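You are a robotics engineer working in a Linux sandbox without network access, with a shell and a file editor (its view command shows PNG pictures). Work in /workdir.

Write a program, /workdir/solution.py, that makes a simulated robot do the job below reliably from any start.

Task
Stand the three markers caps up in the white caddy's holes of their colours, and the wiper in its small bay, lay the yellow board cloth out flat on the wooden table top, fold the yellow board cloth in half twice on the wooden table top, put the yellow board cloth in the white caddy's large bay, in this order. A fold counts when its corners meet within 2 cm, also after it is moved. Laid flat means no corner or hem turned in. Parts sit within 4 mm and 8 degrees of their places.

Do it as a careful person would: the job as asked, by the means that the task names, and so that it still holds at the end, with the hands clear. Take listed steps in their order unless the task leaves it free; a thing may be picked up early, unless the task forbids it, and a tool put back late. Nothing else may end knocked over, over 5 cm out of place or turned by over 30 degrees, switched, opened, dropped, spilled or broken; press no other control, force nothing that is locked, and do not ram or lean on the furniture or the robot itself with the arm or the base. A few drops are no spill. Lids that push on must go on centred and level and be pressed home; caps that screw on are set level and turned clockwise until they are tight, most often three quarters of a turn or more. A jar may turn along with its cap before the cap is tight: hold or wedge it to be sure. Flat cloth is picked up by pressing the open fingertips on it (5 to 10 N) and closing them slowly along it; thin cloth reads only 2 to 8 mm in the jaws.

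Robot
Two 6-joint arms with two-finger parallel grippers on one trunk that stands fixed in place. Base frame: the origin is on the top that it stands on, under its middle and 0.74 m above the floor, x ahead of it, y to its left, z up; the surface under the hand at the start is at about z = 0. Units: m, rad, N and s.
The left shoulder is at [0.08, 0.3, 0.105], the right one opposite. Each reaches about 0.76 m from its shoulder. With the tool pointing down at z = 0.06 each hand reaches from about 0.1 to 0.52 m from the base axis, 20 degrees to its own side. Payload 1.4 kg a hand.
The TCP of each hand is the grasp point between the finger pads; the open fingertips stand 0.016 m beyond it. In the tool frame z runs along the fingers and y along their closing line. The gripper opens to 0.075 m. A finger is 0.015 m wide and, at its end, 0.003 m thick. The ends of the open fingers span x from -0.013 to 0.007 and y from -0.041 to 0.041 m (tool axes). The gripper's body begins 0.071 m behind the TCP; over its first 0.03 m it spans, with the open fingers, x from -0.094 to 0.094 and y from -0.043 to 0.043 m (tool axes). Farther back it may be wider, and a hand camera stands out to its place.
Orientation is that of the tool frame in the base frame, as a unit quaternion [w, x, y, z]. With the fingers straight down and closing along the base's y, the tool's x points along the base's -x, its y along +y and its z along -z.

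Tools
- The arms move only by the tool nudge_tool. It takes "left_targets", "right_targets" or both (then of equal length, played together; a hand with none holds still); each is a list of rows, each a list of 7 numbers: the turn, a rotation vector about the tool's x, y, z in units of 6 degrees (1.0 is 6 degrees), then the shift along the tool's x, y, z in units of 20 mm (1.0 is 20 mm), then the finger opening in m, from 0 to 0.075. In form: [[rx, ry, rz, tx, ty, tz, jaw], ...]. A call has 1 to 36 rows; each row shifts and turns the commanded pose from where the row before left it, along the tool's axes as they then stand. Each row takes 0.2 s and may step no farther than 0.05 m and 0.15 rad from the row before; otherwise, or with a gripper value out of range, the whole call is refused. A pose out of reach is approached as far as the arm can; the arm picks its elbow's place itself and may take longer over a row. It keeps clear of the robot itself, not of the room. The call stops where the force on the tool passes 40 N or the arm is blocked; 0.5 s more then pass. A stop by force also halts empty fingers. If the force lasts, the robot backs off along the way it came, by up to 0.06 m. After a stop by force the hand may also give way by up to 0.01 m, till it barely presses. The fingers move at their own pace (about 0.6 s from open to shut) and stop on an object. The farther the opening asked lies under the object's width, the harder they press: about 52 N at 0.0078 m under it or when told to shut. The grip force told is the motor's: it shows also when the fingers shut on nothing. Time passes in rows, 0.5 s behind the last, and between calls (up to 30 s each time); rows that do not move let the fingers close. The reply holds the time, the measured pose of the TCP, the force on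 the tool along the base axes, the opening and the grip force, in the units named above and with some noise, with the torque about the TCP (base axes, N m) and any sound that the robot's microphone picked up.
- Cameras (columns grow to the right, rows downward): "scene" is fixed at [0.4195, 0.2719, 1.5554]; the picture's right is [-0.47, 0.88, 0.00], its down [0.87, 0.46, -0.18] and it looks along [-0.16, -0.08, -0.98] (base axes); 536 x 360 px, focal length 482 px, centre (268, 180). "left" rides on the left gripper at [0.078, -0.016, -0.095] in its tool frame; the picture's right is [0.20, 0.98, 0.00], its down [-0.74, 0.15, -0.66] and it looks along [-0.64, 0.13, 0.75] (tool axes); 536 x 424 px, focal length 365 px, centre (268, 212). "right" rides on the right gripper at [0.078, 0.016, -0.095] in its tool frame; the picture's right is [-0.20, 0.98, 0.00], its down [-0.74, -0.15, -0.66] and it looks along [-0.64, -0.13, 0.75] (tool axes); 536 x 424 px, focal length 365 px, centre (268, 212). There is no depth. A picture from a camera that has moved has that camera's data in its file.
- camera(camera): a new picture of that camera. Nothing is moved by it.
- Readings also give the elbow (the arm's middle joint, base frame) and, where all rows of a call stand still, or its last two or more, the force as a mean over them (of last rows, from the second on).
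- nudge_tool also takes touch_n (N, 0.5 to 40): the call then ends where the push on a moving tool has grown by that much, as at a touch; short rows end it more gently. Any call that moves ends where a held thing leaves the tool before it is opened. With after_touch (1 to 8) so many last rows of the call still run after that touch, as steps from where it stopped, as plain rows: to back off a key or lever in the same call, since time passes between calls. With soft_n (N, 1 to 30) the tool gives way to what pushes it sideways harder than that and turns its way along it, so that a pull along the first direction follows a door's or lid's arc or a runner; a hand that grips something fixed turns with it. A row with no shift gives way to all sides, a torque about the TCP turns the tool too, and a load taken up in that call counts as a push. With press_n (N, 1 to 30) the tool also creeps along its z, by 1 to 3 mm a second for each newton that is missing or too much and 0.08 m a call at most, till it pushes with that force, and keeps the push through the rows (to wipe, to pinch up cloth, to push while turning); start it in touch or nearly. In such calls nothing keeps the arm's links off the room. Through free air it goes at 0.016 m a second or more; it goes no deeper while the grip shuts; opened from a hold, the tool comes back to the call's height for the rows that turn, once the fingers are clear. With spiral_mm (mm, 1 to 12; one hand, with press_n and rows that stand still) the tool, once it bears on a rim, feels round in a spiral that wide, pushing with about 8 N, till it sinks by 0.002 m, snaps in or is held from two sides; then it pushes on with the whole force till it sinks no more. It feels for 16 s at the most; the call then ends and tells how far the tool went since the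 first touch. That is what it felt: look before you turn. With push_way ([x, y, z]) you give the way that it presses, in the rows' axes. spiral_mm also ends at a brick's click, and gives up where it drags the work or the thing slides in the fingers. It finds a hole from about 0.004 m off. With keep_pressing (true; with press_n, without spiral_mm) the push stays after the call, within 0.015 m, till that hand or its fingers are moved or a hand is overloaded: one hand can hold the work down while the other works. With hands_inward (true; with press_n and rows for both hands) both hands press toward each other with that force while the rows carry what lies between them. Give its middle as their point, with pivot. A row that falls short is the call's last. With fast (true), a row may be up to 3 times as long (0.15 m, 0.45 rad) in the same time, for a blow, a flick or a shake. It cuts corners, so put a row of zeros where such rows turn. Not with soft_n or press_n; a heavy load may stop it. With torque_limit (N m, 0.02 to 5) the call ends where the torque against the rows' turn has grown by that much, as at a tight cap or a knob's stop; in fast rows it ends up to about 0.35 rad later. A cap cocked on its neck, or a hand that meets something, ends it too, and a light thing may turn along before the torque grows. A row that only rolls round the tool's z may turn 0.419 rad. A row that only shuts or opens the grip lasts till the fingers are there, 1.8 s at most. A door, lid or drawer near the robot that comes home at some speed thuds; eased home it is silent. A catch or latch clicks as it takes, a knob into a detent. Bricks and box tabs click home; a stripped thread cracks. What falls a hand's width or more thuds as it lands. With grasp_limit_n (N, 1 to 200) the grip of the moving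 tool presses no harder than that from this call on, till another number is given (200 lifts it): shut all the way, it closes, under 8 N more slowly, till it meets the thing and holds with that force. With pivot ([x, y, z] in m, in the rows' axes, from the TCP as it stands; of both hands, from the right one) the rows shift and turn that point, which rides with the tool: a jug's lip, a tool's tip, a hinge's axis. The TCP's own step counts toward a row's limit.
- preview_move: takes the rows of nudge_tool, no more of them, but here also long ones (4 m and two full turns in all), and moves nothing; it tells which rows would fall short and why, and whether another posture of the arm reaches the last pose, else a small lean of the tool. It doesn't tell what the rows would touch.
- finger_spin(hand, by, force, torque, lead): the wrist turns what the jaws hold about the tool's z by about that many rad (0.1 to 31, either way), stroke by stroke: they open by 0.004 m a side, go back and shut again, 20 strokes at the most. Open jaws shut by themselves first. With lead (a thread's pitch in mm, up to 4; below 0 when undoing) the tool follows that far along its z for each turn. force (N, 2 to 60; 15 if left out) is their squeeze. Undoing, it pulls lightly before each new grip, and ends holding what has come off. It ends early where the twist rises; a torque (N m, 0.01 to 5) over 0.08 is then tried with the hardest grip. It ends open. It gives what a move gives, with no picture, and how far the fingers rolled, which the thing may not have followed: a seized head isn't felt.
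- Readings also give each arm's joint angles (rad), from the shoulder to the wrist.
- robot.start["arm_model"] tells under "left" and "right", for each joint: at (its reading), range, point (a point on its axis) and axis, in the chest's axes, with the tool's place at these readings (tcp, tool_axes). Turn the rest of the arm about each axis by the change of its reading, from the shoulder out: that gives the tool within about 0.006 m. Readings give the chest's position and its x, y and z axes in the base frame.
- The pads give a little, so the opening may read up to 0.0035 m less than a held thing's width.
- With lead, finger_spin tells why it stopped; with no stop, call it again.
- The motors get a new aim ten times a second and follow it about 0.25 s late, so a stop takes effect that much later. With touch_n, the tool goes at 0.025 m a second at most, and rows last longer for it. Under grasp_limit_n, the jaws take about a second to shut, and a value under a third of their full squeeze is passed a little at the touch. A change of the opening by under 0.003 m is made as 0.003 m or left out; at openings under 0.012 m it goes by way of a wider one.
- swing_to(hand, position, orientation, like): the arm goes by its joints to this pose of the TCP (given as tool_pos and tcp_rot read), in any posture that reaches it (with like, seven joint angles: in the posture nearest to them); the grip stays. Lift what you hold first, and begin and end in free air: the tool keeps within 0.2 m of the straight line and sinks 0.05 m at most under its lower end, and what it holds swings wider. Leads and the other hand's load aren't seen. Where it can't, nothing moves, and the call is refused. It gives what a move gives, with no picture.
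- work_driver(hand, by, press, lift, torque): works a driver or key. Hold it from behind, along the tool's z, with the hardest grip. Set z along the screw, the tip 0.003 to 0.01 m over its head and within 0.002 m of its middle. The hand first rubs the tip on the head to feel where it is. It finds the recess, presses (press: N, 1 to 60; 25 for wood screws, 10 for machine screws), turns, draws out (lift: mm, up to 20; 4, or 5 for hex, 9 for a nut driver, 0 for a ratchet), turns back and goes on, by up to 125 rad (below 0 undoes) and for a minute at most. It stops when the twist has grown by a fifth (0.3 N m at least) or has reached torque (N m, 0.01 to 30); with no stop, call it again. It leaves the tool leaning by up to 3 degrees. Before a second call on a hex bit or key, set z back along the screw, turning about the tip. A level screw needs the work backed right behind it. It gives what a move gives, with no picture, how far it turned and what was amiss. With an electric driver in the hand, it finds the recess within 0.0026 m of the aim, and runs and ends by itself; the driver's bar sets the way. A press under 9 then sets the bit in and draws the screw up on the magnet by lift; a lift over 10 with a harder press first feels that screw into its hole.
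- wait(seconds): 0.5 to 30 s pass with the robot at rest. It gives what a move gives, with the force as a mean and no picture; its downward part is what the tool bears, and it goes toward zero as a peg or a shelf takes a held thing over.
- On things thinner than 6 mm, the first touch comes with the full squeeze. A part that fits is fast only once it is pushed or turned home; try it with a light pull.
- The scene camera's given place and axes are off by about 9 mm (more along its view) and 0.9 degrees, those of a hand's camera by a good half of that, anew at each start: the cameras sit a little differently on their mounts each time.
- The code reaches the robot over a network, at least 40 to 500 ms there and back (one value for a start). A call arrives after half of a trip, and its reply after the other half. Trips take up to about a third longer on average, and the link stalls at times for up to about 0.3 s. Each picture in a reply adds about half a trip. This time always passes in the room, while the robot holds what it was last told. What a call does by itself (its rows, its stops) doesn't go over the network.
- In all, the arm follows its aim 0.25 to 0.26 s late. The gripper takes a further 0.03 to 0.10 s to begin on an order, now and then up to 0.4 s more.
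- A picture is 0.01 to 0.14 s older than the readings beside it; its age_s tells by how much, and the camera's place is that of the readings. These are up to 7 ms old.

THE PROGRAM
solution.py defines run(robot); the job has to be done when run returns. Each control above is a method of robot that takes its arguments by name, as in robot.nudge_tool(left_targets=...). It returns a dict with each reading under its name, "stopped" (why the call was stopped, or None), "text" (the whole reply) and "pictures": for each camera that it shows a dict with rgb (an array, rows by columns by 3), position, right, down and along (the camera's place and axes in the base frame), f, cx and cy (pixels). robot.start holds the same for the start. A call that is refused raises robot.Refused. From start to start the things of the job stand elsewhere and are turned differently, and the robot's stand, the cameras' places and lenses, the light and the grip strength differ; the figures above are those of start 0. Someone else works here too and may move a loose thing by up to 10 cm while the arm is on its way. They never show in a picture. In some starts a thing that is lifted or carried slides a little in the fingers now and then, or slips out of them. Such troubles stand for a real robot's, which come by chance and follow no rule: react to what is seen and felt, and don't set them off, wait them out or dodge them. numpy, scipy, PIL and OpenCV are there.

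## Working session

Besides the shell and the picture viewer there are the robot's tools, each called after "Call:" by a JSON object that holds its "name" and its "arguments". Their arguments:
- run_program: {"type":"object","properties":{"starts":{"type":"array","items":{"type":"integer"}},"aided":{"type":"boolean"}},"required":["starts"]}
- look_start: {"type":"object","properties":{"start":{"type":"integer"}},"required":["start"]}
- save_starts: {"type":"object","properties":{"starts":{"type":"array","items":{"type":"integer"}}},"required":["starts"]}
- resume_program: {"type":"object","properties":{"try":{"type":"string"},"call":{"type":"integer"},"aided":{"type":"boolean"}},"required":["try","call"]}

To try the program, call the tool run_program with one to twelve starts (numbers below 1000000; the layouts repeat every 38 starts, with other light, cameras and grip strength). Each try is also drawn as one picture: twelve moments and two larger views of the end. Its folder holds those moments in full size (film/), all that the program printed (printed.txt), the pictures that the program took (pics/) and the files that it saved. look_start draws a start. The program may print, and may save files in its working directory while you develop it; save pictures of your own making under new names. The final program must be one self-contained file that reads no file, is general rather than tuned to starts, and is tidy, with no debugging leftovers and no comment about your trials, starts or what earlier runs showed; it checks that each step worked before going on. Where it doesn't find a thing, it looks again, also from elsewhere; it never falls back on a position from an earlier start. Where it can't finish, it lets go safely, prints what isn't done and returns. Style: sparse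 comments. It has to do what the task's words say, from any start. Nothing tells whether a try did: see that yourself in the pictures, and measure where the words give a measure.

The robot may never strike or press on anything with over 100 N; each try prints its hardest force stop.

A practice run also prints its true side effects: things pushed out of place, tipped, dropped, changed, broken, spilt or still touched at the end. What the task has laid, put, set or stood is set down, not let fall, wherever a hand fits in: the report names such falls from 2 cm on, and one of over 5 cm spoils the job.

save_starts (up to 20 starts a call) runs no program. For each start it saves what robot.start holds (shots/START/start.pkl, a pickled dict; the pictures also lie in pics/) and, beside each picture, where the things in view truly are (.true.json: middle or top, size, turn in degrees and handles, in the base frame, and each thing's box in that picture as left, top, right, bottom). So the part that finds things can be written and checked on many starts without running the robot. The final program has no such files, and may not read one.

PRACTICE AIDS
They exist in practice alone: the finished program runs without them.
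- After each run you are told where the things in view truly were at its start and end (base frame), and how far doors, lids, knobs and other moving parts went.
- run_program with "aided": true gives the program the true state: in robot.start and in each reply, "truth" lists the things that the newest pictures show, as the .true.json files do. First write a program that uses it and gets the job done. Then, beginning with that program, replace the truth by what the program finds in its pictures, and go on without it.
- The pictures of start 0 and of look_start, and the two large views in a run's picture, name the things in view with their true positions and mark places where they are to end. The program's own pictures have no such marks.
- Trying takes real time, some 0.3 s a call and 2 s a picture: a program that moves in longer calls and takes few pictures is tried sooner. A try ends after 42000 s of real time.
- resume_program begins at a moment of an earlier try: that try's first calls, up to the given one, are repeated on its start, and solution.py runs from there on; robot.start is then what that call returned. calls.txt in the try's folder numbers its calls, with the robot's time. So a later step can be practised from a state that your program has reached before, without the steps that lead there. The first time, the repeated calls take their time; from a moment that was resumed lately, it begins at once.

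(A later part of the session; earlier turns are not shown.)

```bash
cd /workdir; cat dev/src/e_*.py dev/src/f_*.py dev/src/g_*.py
```

```text
def unpack(pose):
    return np.r_[rotvec(pose[:3, :3]), pose[:3, 3]]


class Calibration:
    """Fits the arms' joint offsets and camera mounts, and the caddy's pose, to views of it and of the open fingers."""

    ARM_SPREAD = [0.008, 0.008, 0.012] + [0.04] * 3 + [0.002] * 3 + [0.007] * 3 + [0.004] * 3
    SPREAD = np.array(2 * ARM_SPREAD + [0.004, 0.004, 0.3, 0.1, 0.1, 0.002])
    NOISE = np.diag(np.r_[[rad(0.15)] * 3, [0.001] * 3] ** 2)

    def __init__(self, arms, caddy):
        self.arms, self.guess, self.caddy = arms, caddy, caddy
        self.state = np.zeros(len(self.SPREAD))
        self.sightings, self.rings, self.tips = [], [], {}
        self.backdrops = {arm: [] for arm in arms}

    def add_edges(self, view, search=False):
        fit = fit_caddy(view, self.caddy, search)
        if fit.share > 0.62:
            whiten = np.linalg.cholesky(np.linalg.inv(fit.covariance + self.NOISE)).T
            self.sightings.append((view, inverse(view.camera.pose) @ fit.pose, whiten))

    def add_rings(self, view, colours):
        for colour, hole in zip(colours, HOLES):
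            expected = view.camera.project(apply(self.caddy, hole))
            pixels = sorted(map(view.camera.project, find_rings(view, colour)), key=lambda pixel: distance(pixel, expected))
            if pixels and distance(pixels[0], expected) < 130:
                self.rings.append((view, hole, pixels[0]))

    def add_fingers(self, view):
        """Only the fingers stay dark in all pictures."""
        self.backdrops[view.arm].append(view.grey.max(2))
        brightness = np.float32(np.percentile(self.backdrops[view.arm], 80, axis=0))
        for sign in (-1, 1):
            point = finger_points(FINGERTIP, view.width, sign)
            pixel = find_fingertip(brightness, Camera(view.arm.given_mount, view.picture).project(point))
            if pixel is not None:
                self.tips[view.arm, sign] = view, point, pixel

    def split(self, state):
        """Whatever the offsets, the tool's position is about right in the rest posture."""
        values, arms = state * self.SPREAD, {}
        for arm, part in zip(self.arms, values[:-6].reshape(2, -1)):
            strayed = arm.links(arm.at, np.r_[part[:6], 0, 0, 0])[0][:3, 3] - arm.home[:3, 3]
            arms[arm] = np.r_[part[:6], part[6:9] - strayed], arm.given_mount @ twist(part[9:])
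        return arms, self.guess @ twist(values[-6:])

    def misses(self, state):
        arms, caddy = self.split(state)
        eyes = {view: inverse(caddy) @ view.arm.correction(view.joints, arms[view.arm][0]) @ view.read_pose @ arms[view.arm][1]
                for view in {entry[0] for entry in self.sightings + self.rings}}
        edges = [whiten @ unpack(seen @ eyes[view]) for view, seen, whiten in self.sightings]
        rings = [(Camera(eyes[view], view.picture).project(hole) - pixel) / 2 for view, hole, pixel in self.rings]
        tips = [Camera(arms[view.arm][1], view.picture).project(point) - pixel for view, point, pixel in self.tips.values()]
        return np.concatenate([*edges, *rings, *tips, state])

    def solve(self):
        """Updates the arms and returns each view's misfit, in units of its noise."""
        result = least_squares(self.misses, self.state, loss="soft_l1", f_scale=2.0, ftol=1e-3, max_nfev=20)
        self.state = result.x
        arms, self.caddy = self.split(self.state)
        for arm in self.arms:
            arm.offsets, arm.mount = arms[arm]
        return np.sqrt(np.mean(result.fun[:6 * len(self.sightings)].reshape(-1, 6) ** 2, 1))


# Joint readings from which each hand's camera sees the caddy; the first joint counts from the caddy's bearing.
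CADDY_POSTURES = {
    "left": [[0.73, -0.28, 2.33, 0.67, 2.73, -1.47], [0.47, 0.12, 1.74, 1.36, 2.15, -0.2], [-0.19, 0.3, 1.36, 1.33, 1.48, -1.36],
             [-0.17, 0.5, 1.17, 1.39, 1.71, 0.68], [-0.88, 0.28, 1.67, 1.16, 0.63, 0.23], [-0.83, -0.28, 1.95, 0.83, 1.03, 1.76]],
    "right": [[-0.06, 0.61, 0.97, 0.6, 2.06, -1.83], [-0.27, 0.55, 1.16, 0.51, 1.42, -1.84], [-0.25, 0.5, 1.45, -0.07, 1.54, -1.91],
              [-0.34, 0.85, 1.15, -0.04, 0.47, 1.53]]}


class Bench:
    """Finds the things on the table."""

    def __init__(self, robot):
        self.body = Body(robot)
        self.left, self.right = self.body.left, self.body.right
        self.casts, self.views = {}, []
        self.caddy, self.hole_colours = None, None

    def look(self, arm=None):
        name = "scene" if arm is None else arm.side
        picture = self.body.call("camera", camera=name)["pictures"][name]
        if name not in self.casts:
            self.casts[name] = colour_cast([View(picture, arm)])
        view = View(picture, arm, self.casts[name])
        self.views = [view] + self.views[:9]
        return view

    def look_over(self, arm, point, yaw=None):
        out = at_height(point, 0) - arm.base
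        yaw = bearing(out) if yaw is None else yaw
        self.body.travel({arm: arm.within_reach(pointing(at_height(point, 0.125) - 0.04 * heading(yaw), yaw))})
        return self.look(arm)

    def search(self, name, spot, colours):
        """What spot finds in the newest views or in new ones of the whole table. Patches of its colours are looked at first."""
        arm, views, visited = self.left, list(self.views), [UP]
        places = [arm.base + reach * heading(rad(angle))
                  for reach, angles in ((0.3, (-15, 20, 55, -50, 85)), (0.18, (70, 10, -50)), (0.4, (-55, -25, 5, 35, 65))) for angle in angles]
        for _ in range(24):
            for view in views:
                found = spot(view)
                if found is not None:
                    return found
            clues = [blob.centre for view in views for colour in colours for blob in view.blobs(colour, 0.012, 2.5e-4, 6e-3)]
            places = [clue for clue in clues if 0.12 < distance(clue, arm.base) < 0.5 and clue[1] > 0 and not self.is_placed(clue)] + places
            places = [place for place in places if min(distance(place, other) for other in visited) > 0.035]
            if not places:
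                break
            visited.append(places[0])
            arm.jaw = JAW_OPEN
            views = [self.look_over(arm, places[0]), self.look()]
        raise Failed(f"the {name} was not found")

    def is_placed(self, point):
        return self.caddy is not None and on_holes(self.caddy, point)

    def survey(self):
        """Finds the caddy and calibrates both arms on it."""
        for _ in range(3):
            self.body.park(self.right)
            self.views = []
            first = self.look_over(self.left, self.left.base + 0.3 * heading(rad(-35)))
            self.look()
            rough, self.hole_colours = self.search("caddy", rough_caddy, ["green"])
            calibration = Calibration([self.left, self.right], rough)
            views = self.circle_caddy(calibration, first)
            views += self.circle_caddy(calibration, self.look_over(self.right, self.right.base + 0.42 * heading(rad(65))))
            self.body.park(self.right)
            calibration.solve()
            calibration.sightings, calibration.rings = [], []
            for view in views:
                calibration.add_edges(view)
            if np.sum(calibration.solve() < 2.5) >= len(views) - 1:
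                self.caddy = calibration.caddy
                return
        raise Failed("the caddy could not be measured")

    def circle_caddy(self, calibration, first):
        arm, views = first.arm, []
        calibration.add_fingers(first)
        calibration.solve()
        for posture in CADDY_POSTURES[arm.side]:
            self.body.travel({arm: posture + np.eye(6)[0] * bearing(calibration.caddy[:3, 3] - arm.base) * arm.axes[0, 2]})
            views.append(self.look(arm))
            calibration.add_fingers(views[-1])
            calibration.add_rings(views[-1], self.hole_colours)
            calibration.solve()
            calibration.add_edges(views[-1], search=len(views) < 3)
        return views

    def caddy_in(self, view, share=0.7):
        """The caddy's pose as this view sees it, or None."""
        fit = fit_caddy(view, self.caddy)
        if fit.share < share:
            fit = fit_caddy(view, caddy_at_rings(view, self.caddy, self.hole_colours), search=True)
        if fit.share < share or fit.count < 60:
            return None
        if distance(fit.pose[:3, 3], self.caddy[:3, 3]) > 0.008:
            self.caddy = flat_frame(*fit.pose[:2, 3], bearing(fit.pose[:3, 0]))
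        return fit.pose


MARKER_GRIP, MARKER_LEAN, WIPER_LEAN = 0.097, rad(20), rad(14)
SIDEWAYS = np.array([-0.7, 0.5, 1.5, 1.0, 0.4, 1.3])


def marker_grasp(marker, height=0.0):
    return pointing(at_height(apply(marker, [MARKER_GRIP, 0, 0]), 0.0185 + height), bearing(-marker[:3, 0]), MARKER_LEAN)


def upright(foot, held, yaw):
    """The tool pose, pointing along yaw, that stands the held marker on this spot."""
    axes = pointing(foot, yaw + np.pi, MARKER_LEAN - np.pi / 2)[:3, :3]
    tilt = np.cross(axes @ held[:3, 0], UP)
    axes = rot(unit(tilt) * np.arcsin(np.linalg.norm(tilt))) @ axes
    return frame(foot - axes @ held[:3, 3], axes)


def wiper_grasp(wiper, height=0.0):
    return pointing(at_height(apply(wiper, [-0.01, 0, 0]), 0.03 + height), bearing(wiper[:3, 0]), WIPER_LEAN)


class Parts:
    """Puts the markers and the wiper into the caddy with the left hand."""

    def __init__(self, bench):
        self.bench, self.body, self.arm = bench, bench.body, bench.left
        self.taken_at = None

    def lower(self, goal, force=6):
        """Goes to the goal unless something is in the way; tells how far above it the tool stopped."""
        self.body.go(self.arm, goal, speed=0.04, touch_n=force)
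        return self.arm.position[2] - goal[2, 3]

    def take(self, grasp, width):
        self.body.settle(self.arm, shifted(grasp, 0.02 * UP), 0.002, 2)
        if self.lower(grasp) > 0.005:
            raise Setback("something is in the way")
        self.body.grip({self.arm: 0.0})
        self.taken_at = self.arm.pose
        if abs(self.arm.width - width) > 0.0045:
            raise Setback("the grip missed")

    def release(self, jaw):
        self.body.grip({self.arm: min(jaw, JAW_OPEN)})
        self.arm.load, self.taken_at = np.zeros((0, 3)), None

    def put_back(self):
        """Sets whatever is still held down where it came from."""
        arm = self.arm
        if self.taken_at is not None and arm.width > 0.008:
            with suppress(Setback):
                if distance(arm.position, self.taken_at[:3, 3]) > 0.02:
                    self.body.travel({arm: shifted(self.taken_at, 0.05 * UP)})
                    self.lower(self.taken_at)
        self.release(max(arm.width + 0.018, 0.036))

    def repeat(self, name, move, is_done):
        for _ in range(6):
            try:
                move()
                if is_done():
                    return
            except Setback:
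                self.put_back()
            self.bench.views = []
            self.bench.look()
        raise Failed(f"the {name} could not be put in its place")

    def pick_marker(self, colour):
        """Returns the marker's pose in the hand."""
        bench, arm = self.bench, self.arm
        marker = bench.search(f"{colour} marker", lambda view: rough_marker(view, colour, bench.caddy), [colour])
        arm.jaw = JAW_OPEN
        view = bench.look_over(arm, apply(marker, [MARKER_LENGTH / 2, 0, 0]))
        marker = rough_marker(view, colour, bench.caddy)
        if marker is None:
            raise Setback("the marker has moved")
        marker = fit_marker([(view, view.camera)], colour, marker, ON_TABLE).pose
        arm.jaw = 0.036
        self.body.go(arm, marker_grasp(marker, 0.07), marker_grasp(marker, 0.028))
        view = bench.look(arm)
        fit = fit_marker([(view, view.camera)], colour, marker, [0.002, 0.02, 0.1, 0.01, 0.01, 0.002])
        if fit.share < 0.6:
            raise Setback("the marker has moved")
        self.take(marker_grasp(fit.pose), 2 * MARKER_RADIUS)
        held = inverse(arm.pose) @ fit.pose
        axis = unit(held[:3, 0] * [1, 0, 1])
        arm.load = held[None, :3, 3]
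        return frame(held[:3, 3] * [1, 0, 1], np.c_[axis, [0, 1, 0], np.cross(axis, [0, 1, 0])])

    def hole_approach(self, hole, held):
        """The way to point, and the joint readings over the hole, that leave the wrist the most room."""
        arm, options = self.arm, []
        square = bearing(self.bench.caddy[:3, 0])
        seed = SIDEWAYS + np.eye(6)[0] * bearing(hole - arm.base) * arm.axes[0, 2]
        for turn in rad(np.arange(-24, 49, 4)):
            ends = [arm.solve(upright(at_height(hole, z), held, square + turn), seed) for z in (0.11, 0.0, BLOCK_TOP + 0.025)]
            if all(joints is not None for joints in ends):
                room = min(np.minimum(ends - arm.limits[:, 0], arm.limits[:, 1] - ends).min(), 0.4)
                options.append((room - 0.4 * abs(turn), square + turn, ends[-1]))
        if not options:
            raise Setback("a hole is out of reach")
        return max(options, key=lambda option: option[0])[1:]

    def insert_marker(self, colour, held):
        bench, arm = self.bench, self.arm
        hole = HOLES[bench.hole_colours.index(colour)]
        yaw, joints = self.hole_approach(apply(bench.caddy, hole), held)
        self.body.travel({arm: joints})
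        for _ in range(8):
            view = bench.look(arm)
            fit, caddy = held_marker(view, colour, held), bench.caddy_in(view)
            if arm.width < 0.012 or caddy is None:
                break
            held, mouth = fit.pose, apply(caddy, hole)
            arm.load = held[None, :3, 3]
            goal = upright(mouth + UP * 0.007, held, yaw)
            if self.body.miss(arm, goal) > 0.0017 or abs(arm.position[2] - goal[2, 3]) > 0.005:
                self.body.settle(arm, goal)
            elif self.lower(shifted(goal, -UP * (BLOCK_TOP + 0.005)), 5) > 0.012:
                self.body.go(arm, shifted(goal, UP * 0.008), speed=0.06)
            else:
                self.release(0.046)
                self.body.posts.append(at_height(mouth, MARKER_LENGTH + BAY_FLOOR))
                self.body.go(arm, shifted(arm.pose, UP * 0.07))
                return
        raise Setback("the marker did not go in")

    def caddy_views(self, point):
        """Views of a point of the caddy: from where the hand is, then from two places before it."""
        yield self.bench.look(self.arm)
        self.arm.jaw = JAW_OPEN
        for turn in (0.0, -0.5):
            way = bearing(apply(self.bench.caddy, point) - self.arm.base) + turn
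            yield self.bench.look_over(self.arm, apply(self.bench.caddy, point) - 0.13 * heading(way), way)

    def marker_stands(self, colour):
        foot = at_height(HOLES[self.bench.hole_colours.index(colour)], BAY_FLOOR)
        for view in self.caddy_views(foot):
            guess = self.bench.caddy @ frame(foot, rot([0, -np.pi / 2, 0]))
            fit = fit_marker([(view, view.camera)], colour, guess, [1e-4, 0.05, 0.05, 0.003, 0.005, 0.005])
            if fit.count >= 20 and sample(view.likeness(colour), view.camera.project(apply(fit.pose, [[CAP_MIDDLE, 0, 0]]))) > 0.5:
                return True
        return False

    def stand_marker(self, colour):
        self.repeat(f"{colour} marker", lambda: self.insert_marker(colour, self.pick_marker(colour)), lambda: self.marker_stands(colour))

    def pick_wiper(self):
        """Returns the wiper's pose in the hand."""
        bench, arm = self.bench, self.arm
        wiper = bench.search("wiper", rough_wiper, ["orange"])
        arm.jaw = JAW_OPEN
        out = bearing(wiper[:3, 3] - arm.base)
        view = bench.look_over(arm, wiper[:3, 3], out + wrap(bearing(wiper[:3, 0]) - out, np.pi))
        wiper = rough_wiper(view)
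        if wiper is None:
            raise Setback("the wiper has moved")
        wiper = fit_wiper([(view, view.camera)], wiper, ON_TABLE).pose
        wiper = flat_frame(*wiper[:2, 3], out + wrap(bearing(wiper[:3, 0]) - out, np.pi))
        arm.jaw = 0.057
        self.body.go(arm, wiper_grasp(wiper, 0.03))
        view = bench.look(arm)
        fit = fit_wiper([(view, view.camera)], wiper, ON_TABLE, 12)
        if fit.share < 0.6:
            raise Setback("the wiper has moved")
        self.take(wiper_grasp(fit.pose), 2 * WIPER_HALF[1] - 0.002)
        held = inverse(arm.pose) @ fit.pose
        arm.load = apply(held, [[-WIPER_HALF[0], 0, 0], [WIPER_HALF[0], 0, 0]])
        return frame(held[:3, 3] * [1, 0, 1], pointing(UP, 0, WIPER_LEAN)[:3, :3].T)

    def seat_wiper(self, held):
        bench, arm = self.bench, self.arm
        out = bearing(apply(bench.caddy, SMALL_BAY) - arm.base) - bearing(bench.caddy[:3, 0])
        seat = flat_frame(*SMALL_BAY[:2], np.sign(wrap(out)) * np.pi / 2, BAY_FLOOR)

        def over(caddy, height, aside=0.0):
            return caddy @ shifted(seat, [aside, 0, height]) @ inverse(held)

        self.body.travel({arm: arm.within_reach(over(bench.caddy, 0.045, 0.05))})
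        self.body.go(arm, over(bench.caddy, 0.032, 0.006), speed=0.1)
        for attempt in range(10):
            view = bench.look(arm)
            fit = fit_wiper([(view, view.tool_camera)], held, [0.01, 0.08, 0.01, 0.008, 0.002, 0.004], 12)
            caddy = bench.caddy_in(view, 0.5)
            if arm.width < 0.03 or caddy is None:
                break
            held = fit.pose
            goal = over(caddy, 0.017)
            if self.body.miss(arm, goal) > (0.0016, 0.0026)[attempt % 3 == 2] or abs(arm.position[2] - goal[2, 3]) > 0.005:
                self.body.settle(arm, goal, 0.0013, 2)
            elif self.lower(over(caddy, -0.003)) > 0.008:
                self.body.go(arm, shifted(goal, UP * 0.008), speed=0.06)
            else:
                self.release(arm.width + 0.009)
                self.body.go(arm, shifted(arm.pose, UP * 0.03), arm.within_reach(shifted(arm.pose, UP * 0.04 + 0.05 * caddy[:3, 0])))
                return
        raise Setback("the wiper did not go in")

    def wiper_sits(self):
        for view in self.caddy_views(SMALL_BAY):
            caddy = self.bench.caddy_in(view, 0.45)
            if caddy is not None:
                seat = caddy @ flat_frame(*SMALL_BAY[:2], np.pi / 2, BAY_FLOOR)
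                fit = fit_wiper([(view, view.camera)], seat, [0.05, 0.05, 0.05, 0.004, 0.004, 0.004], 10)
                if fit.count >= 20 and distance(fit.pose[:3, 3], seat[:3, 3]) < 0.007:
                    return True
        return False

    def stow_wiper(self):
        self.repeat("wiper", lambda: self.seat_wiper(self.pick_wiper()), self.wiper_sits)
```

```bash
cd /workdir; cat dev/src/h_*.py dev/src/i_*.py
```

```text
CLOTH_SIDE = 0.295
TABLE = Plan((-0.05, 0.65), (-0.3, 0.9), 0.002)


def top_view(views, colours, z):
    """How like the colours each cell of the table is, and how far off the nearest camera that saw it was."""
    total, weights = 0, 1e-9
    for view in views:
        eye = view.camera.position
        weight = (TABLE.draw(view, view.clear, z) > 0.99) / ((TABLE.x - eye[0]) ** 2 + (TABLE.y - eye[1]) ** 2 + eye[2] ** 2) ** 4
        total = total + weight * TABLE.draw(view, np.max([view.likeness(colour) for colour in colours], 0), z)
        weights = weights + weight
    return total / weights, np.float32(weights ** -0.125)


class Corner:
    """A corner of the cloth's outline: its tip, the way into it, and its angle."""

    def __init__(self, tip, first, second):
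        self.tip, self.inward = tip, unit(first + second)
        self.angle = float(np.arccos(np.clip(first @ second, -1, 1)))


class Outline:
    """The cloth's outline on the table, pieced together from views."""

    def __init__(self, views, z=0.002):
        yellow, ranges = top_view(views, ["yellow"], z)
        mask = cv2.morphologyEx(np.uint8(yellow > 0.5), cv2.MORPH_OPEN, np.ones((2, 2), np.uint8))
        contours = cv2.findContours(cv2.morphologyEx(mask, cv2.MORPH_CLOSE, np.ones((7, 7), np.uint8)),
                                    cv2.RETR_EXTERNAL, cv2.CHAIN_APPROX_NONE)[0]
        cells = max(contours, key=cv2.contourArea)[:, 0] if contours else np.zeros((1, 2), np.int32)
        self.share = cv2.contourArea(cells) * (TABLE.step / CLOTH_SIDE) ** 2
        self.found = self.share > 0.015
        cells = ndimage.gaussian_filter1d(cells.astype(float), 1.0, axis=0, mode="wrap")
        closed = np.r_[cells, cells[:1]]
        lengths = np.r_[0, np.cumsum(np.linalg.norm(np.diff(closed, axis=0), axis=1))]
        cells = np.stack([np.interp(np.arange(0, lengths[-1] + 1e-6, 1.0), lengths, column) for column in closed.T], 1)
        self.points = np.c_[TABLE.to_table(cells), np.zeros(len(cells))]
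        self.ranges = sample(cv2.dilate(ranges, np.ones((5, 5), np.uint8)), cells, 10.0)
        self.seen = self.ranges < 2

    def corner(self, index, reach=0.04):
        steps = np.arange(3, int(reach / TABLE.step))
        edges = []
        for sign in (-1, 1):
            points = self.points[(index + sign * steps) % len(self.points)]
            way = np.linalg.svd(points - points.mean(0), full_matrices=False)[2][0]
            edges.append(way * np.sign(way @ (points[-1] - points[0])))
        return Corner(self.points[index], *edges)

    def tip(self, way, near=None, radius=0.04):
        """The corner that reaches farthest this way, or None if that is not in sight or not near."""
        gaps = np.zeros(len(self.points)) if near is None else np.linalg.norm(self.points[:, :2] - near[:2], axis=1)
        index = int(np.argmax(self.points @ way - 10 * (gaps > radius)))
        if self.found and gaps[index] < radius - 0.005 and self.seen[np.arange(index - 4, index + 5) % len(gaps)].all():
            return self.corner(index)
        return None

    def edge(self, near, inward, radius=0.025):
        """Where the outline crosses the line that runs inward through this point, or None."""
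        offsets = self.points[self.seen] - at_height(near, 0)
        along = offsets[(np.abs(offsets @ np.cross(UP, inward)) < 0.012) & (np.abs(offsets @ inward) < radius)] @ inward
        return at_height(near, 0) + inward * np.median(along) if self.found and len(along) > 2 else None

    def quad(self, ahead):
        """The four outermost corners, for sides that run about along and across this way."""
        angle = rad(cv2.minAreaRect(np.float32(self.points[:, :2] * 1000))[2])
        ahead = heading(bearing(ahead) + wrap(angle - bearing(ahead), np.pi / 2))
        return Quad(self, [int(np.argmax(self.points @ (x * ahead + y * np.cross(UP, ahead))))
                           for x, y in ((-1, 1), (-1, -1), (1, -1), (1, 1))])


def cloth_middle(view):
    outline = Outline([view])
    return outline.points.mean(0) if outline.share > 0.06 else None


class Quad:
    """Corners: near left, near right, far right, far left. Side k runs from corner k to the next one."""

    def __init__(self, outline, indices):
        self.share, self.corners = outline.share, outline.points[indices]
        self.middle = self.corners.mean(0)
        sides = np.roll(self.corners, -1, 0) - self.corners
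        self.lengths = np.linalg.norm(sides, axis=1)
        self.along = sides / (self.lengths[:, None] + 1e-9)
        self.inward = np.cross(UP, self.along)
        self.ahead = unit(self.inward[0] - self.inward[2])
        self.skews = np.abs(np.arcsin((self.along * np.roll(self.along, 1, 0)).sum(1).clip(-1, 1)))
        depths = np.abs(((outline.points[:, None] - self.corners) * self.inward).sum(2))
        self.dents = np.array([depths[depths.argmin(1) == k, k].max(initial=0) for k in range(4)])

    def on_side(self, k, inset):
        """The point of side k that is this far from its first corner or, below zero, from its second one."""
        return self.corners[(k + (inset < 0)) % 4] + self.along[k] * inset

    def measures(self, depth, width, slack, dent):
        """Whether it is a rectangle of this size."""
        return (np.abs(self.lengths - [width, depth, width, depth]).max() < slack and self.dents.max() < dent
                and self.skews.max() < rad(10))


FINGER_END = np.array([0.003, 0, TIP])
UPRIGHT = np.zeros(3)


def tips_of(arm):
    return apply(arm.pose, FINGER_END)


def tilt_of(arm):
    """The turn that takes an upright hand to this one the shortest way."""
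    fingers = arm.pose[:3, 2]
    return unit(np.cross(-UP, fingers)) * np.arccos(np.clip(-fingers[2], -1, 1))


def yaw_of(arm):
    return bearing(-rot(-tilt_of(arm)) @ arm.pose[:3, 0])


def toward(way, angle):
    """The tilt that swings the fingertips this way."""
    return np.cross(way, UP) * angle


def with_tips_at(point, axes):
    return frame(point - axes @ FINGER_END, axes)


def holds_cloth(arm):
    return arm.jaw == 0 and arm.width > 0.0006


class Grasp:
    """Where to take the cloth: at a point of its outline, closing along the way inward. A tip may be taken askew."""

    def __init__(self, point, inward, is_tip=False, yaw=None, lean=0.0):
        self.point, self.inward, self.is_tip, self.yaw, self.lean = point, inward, is_tip, yaw, lean

    def poses(self, arm, jaw, gap, tilt):
        """Tool poses with one fingertip on the table, a gap before the outline, and the other one on the cloth."""
        wanted = bearing(self.point - arm.base) if self.yaw is None else self.yaw
        turns = (0, 15, -15, 30, -30, 45, -45) if self.is_tip else (0,)
        leans = (0, 5, -5, 10, -10, 15, 20, 25, -15, -20) if self.yaw is None else (0, 4, 8, 12, 16)
        options = sorted(product(turns, leans, (0, 180) if self.yaw is None else (0,)), key=lambda option: np.abs(option) @ [1, 1.2, 0.1])
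        for turn, lean, flip in rad(options):
            inward = rot(turn * UP) @ self.inward
            yaw = wanted + wrap(bearing(inward) + np.pi / 2 - wanted, np.pi) + flip
            axes = rot(toward(inward, tilt)) @ pointing(UP, yaw, self.lean + lean)[:3, :3]
            yield with_tips_at(self.point - inward * gap + axes[:, 1] * np.sign(axes[:, 1] @ inward) * jaw / 2, axes)

    def in_sight(self, outline):
        if not self.is_tip:
            return outline.edge(self.point, self.inward)
        corner = outline.tip(-self.inward, self.point)
        return corner and corner.tip


class Hands:
    """Looks at, pinches and carries cloth."""

    def __init__(self, bench):
        self.bench, self.body = bench, bench.body
        self.left, self.right = bench.left, bench.right

    def postures(self, arm, rows):
        """Joint readings for rows of fingertip position, yaw and tilt, leaning outward by as little more as it takes."""
        route, lean = [arm.joints], 0.0
        for row in rows:
            out, axes = unit(at_height(row, 0) - arm.base), rot(row[4:]) @ pointing(UP, row[3])[:3, :3]
            for lean in np.arange(max(lean - rad(7.5), 0), rad(91), rad(2.5)):
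                joints = arm.solve(with_tips_at(row[:3], rot(toward(out, lean)) @ axes), route[-1], 0.06)
                if joints is not None:
                    break
            else:
                raise Setback(f"the {arm.side} hand cannot reach {np.round(row[:3], 2)}")
            route.append(joints)
        return route

    def carry(self, routes, speed=0.15):
        """Moves the fingertips in straight lines through each arm's list of (point, yaw, tilt)."""
        stops = {arm: np.array([np.hstack(stop) for stop in [(tips_of(arm), yaw_of(arm), tilt_of(arm))] + route])
                 for arm, route in routes.items()}
        counts = np.max([np.linalg.norm(np.diff(rows[:, :3], axis=0), axis=1) for rows in stops.values()], 0) // 0.03 + 1
        joints = {}
        for arm, rows in stops.items():
            out = np.array([bearing(row[:3] - arm.base) for row in rows])
            rows[:, 3] = out + wrap(rows[:, 3] - out)
            joints[arm] = self.postures(arm, np.concatenate([np.linspace(a, b, int(count) + 1)[1:]
                                                             for a, b, count in zip(rows, rows[1:], counts)]))
        holding, done = [arm for arm in routes if holds_cloth(arm)], 0
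        for _ in range(3):
            stopped = self.body.follow({arm: route[min(done + 1, len(route) - 1):] for arm, route in joints.items()}, speed)
            if not all(map(holds_cloth, holding)):
                raise Setback("the cloth slipped out")
            if not stopped:
                return
            done = int(np.argmin(sum(np.linalg.norm(np.subtract(route, arm.joints), axis=1) for arm, route in joints.items())))
        raise Setback(stopped)

    def shift(self, arms, step):
        self.carry({arm: [(tips_of(arm) + step, yaw_of(arm), tilt_of(arm))] for arm in arms})

    def let_go(self, arms, jaw=0.04):
        self.body.grip({arm: jaw for arm in arms})
        self.shift(arms, 0.05 * UP)

    def scoop(self, grasps, jaw, gap, tilt=rad(4), follow=0.001, z=0.002):
        """Presses the open fingertips down across the outline and closes them slowly."""
        body, poses, hovers = self.body, {}, {}
        for arm, grasp in grasps.items():
            for pose in grasp.poses(arm, jaw, gap, tilt):
                hovers[arm] = arm.solve(shifted(pose, 0.028 * UP), margin=0.04)
                if hovers[arm] is not None and arm.solve(pose, hovers[arm]) is not None:
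                    poses[arm], arm.jaw = pose, jaw
                    break
            else:
                raise Setback(f"the {arm.side} hand cannot reach the cloth")
        self.go_clear(hovers)
        for arm, grasp in grasps.items():
            point = grasp.in_sight(Outline([self.look(arm)], z))
            if point is None:
                raise Setback("the cloth has moved")
            poses[arm] = shifted(poses[arm], point - grasp.point)
        body.glide({arm: [shifted(pose, 0.01 * UP), shifted(pose, -0.003 * UP)] for arm, pose in poses.items()}, 0.07)
        press = dict(press_n=7, push_way=unit(sum(-pose[2, :3] for pose in poses.values())).tolist())
        body.grip({arm: jaw for arm in poses}, 2, **press)
        shares, paths = np.arange(1, 7) / 6, {}
        for arm, pose in poses.items():
            roll = np.arcsin(arm.pose[2, 1]) - np.arcsin(pose[2, 1])
            level = arm.read_pose @ frame(FINGER_END, rot([roll, 0, 0])) @ frame(-FINGER_END, np.eye(3))
            paths[arm] = [shifted(level, grasps[arm].inward * share * follow) for share in shares]
        stopped = body.play(paths, 1 - shares, **press)
        for _ in range(3):
            stopped = stopped and body.grip({arm: 0.0 for arm in poses}, 2, **press)
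        if not all(map(holds_cloth, poses)):
            raise Setback("the fingers closed on nothing")

    def go_clear(self, postures):
        """Travels to the joint readings; an idle arm that would be in the way is parked first."""
        if not self.body.apart(postures):
            idle = [arm for arm in (self.left, self.right) if arm not in postures and not holds_cloth(arm)]
            if idle:
                self.bench.park(*idle)
        self.body.travel(postures)

    def look(self, arm=None):
        view = self.bench.look(arm)
        for other in (self.left, self.right):
            if other is not arm:
                view.hide(other.skeleton(other.joints), 0.055)
        return view

    def viewpoint(self, arm, point):
        """Joint readings that have the point in the upper half of the picture, clear of the fingers."""
        out, near = bearing(point - arm.base), 0.215 - distance(point[:2], arm.base[:2])
        yaw = out - np.sign(arm.base[1]) * rad(75) * (near > 0)
        for lean in rad(np.arange(0, 60, 3)):
            pose = pointing(0.125 * UP, yaw, lean)
            eye = pose @ arm.mount
            ray = eye[:3, :3] @ [0, -0.28, 1]
            pose = shifted(pose, at_height(point - eye[:3, 3] + ray * eye[2, 3] / ray[2], 0) + max(near, 0) * heading(out))
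            joints = arm.solve(pose, margin=0.04)
            if joints is not None:
                return joints
        raise Setback(f"the {arm.side} hand cannot look at {np.round(point, 2)}")

    def look_at(self, points):
        """A view of each arm's point."""
        postures = {arm: self.viewpoint(arm, point) for arm, point in points.items()}
        if len(points) > 1 and not self.body.apart(postures):
            return [view for arm in points for view in self.look_at({arm: points[arm]})]
        for arm in points:
            arm.jaw = JAW_OPEN
        self.go_clear(postures)
        return [self.look(arm) for arm in points]

    def look_around(self, points):
        """Views of all the points, each by the arm on its side."""
        queues = {self.left: [p for p in points if p[1] > 0.08], self.right: [p for p in points if p[1] <= 0.08]}
        views = []
        while any(queues.values()):
            views += self.look_at({arm: queue.pop(0) for arm, queue in queues.items() if queue})
        return views

    def measure(self, points, z=0.002):
        """The cloth's whole outline. The looks begin at these points."""
        views, visited = self.look_around(points), list(points)
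        if not views or not Outline(views).found:
            self.look()
            self.bench.views = self.bench.views[:1]
            visited.append(self.bench.search("cloth", cloth_middle))
            views += self.look_around(visited[-1:])
        for _ in range(5):
            outline = Outline(views, z)
            blind = outline.points[outline.ranges > 0.4]
            novelty = np.linalg.norm(blind[:, None] - visited, axis=2).min(1)
            if len(blind) < 12 or novelty.max() < 0.05:
                break
            visited.append(blind[np.argsort(novelty)[len(blind) * 3 // 4]])
            views += self.look_around(visited[-1:])
        return Outline(views, z)

    def find_tip(self, arm, way, near):
        """The corner of the cloth that reaches farthest this way."""
        views = []
        for _ in range(4):
            views += self.look_at({arm: near})
            outline = Outline(views)
            if not outline.found:
                break
            corner = outline.tip(way)
            if corner is not None and distance(corner.tip, near) < 0.09:
                return corner
            near = outline.points[np.argmax(outline.points @ way)]
        raise Setback("no corner was found")
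```

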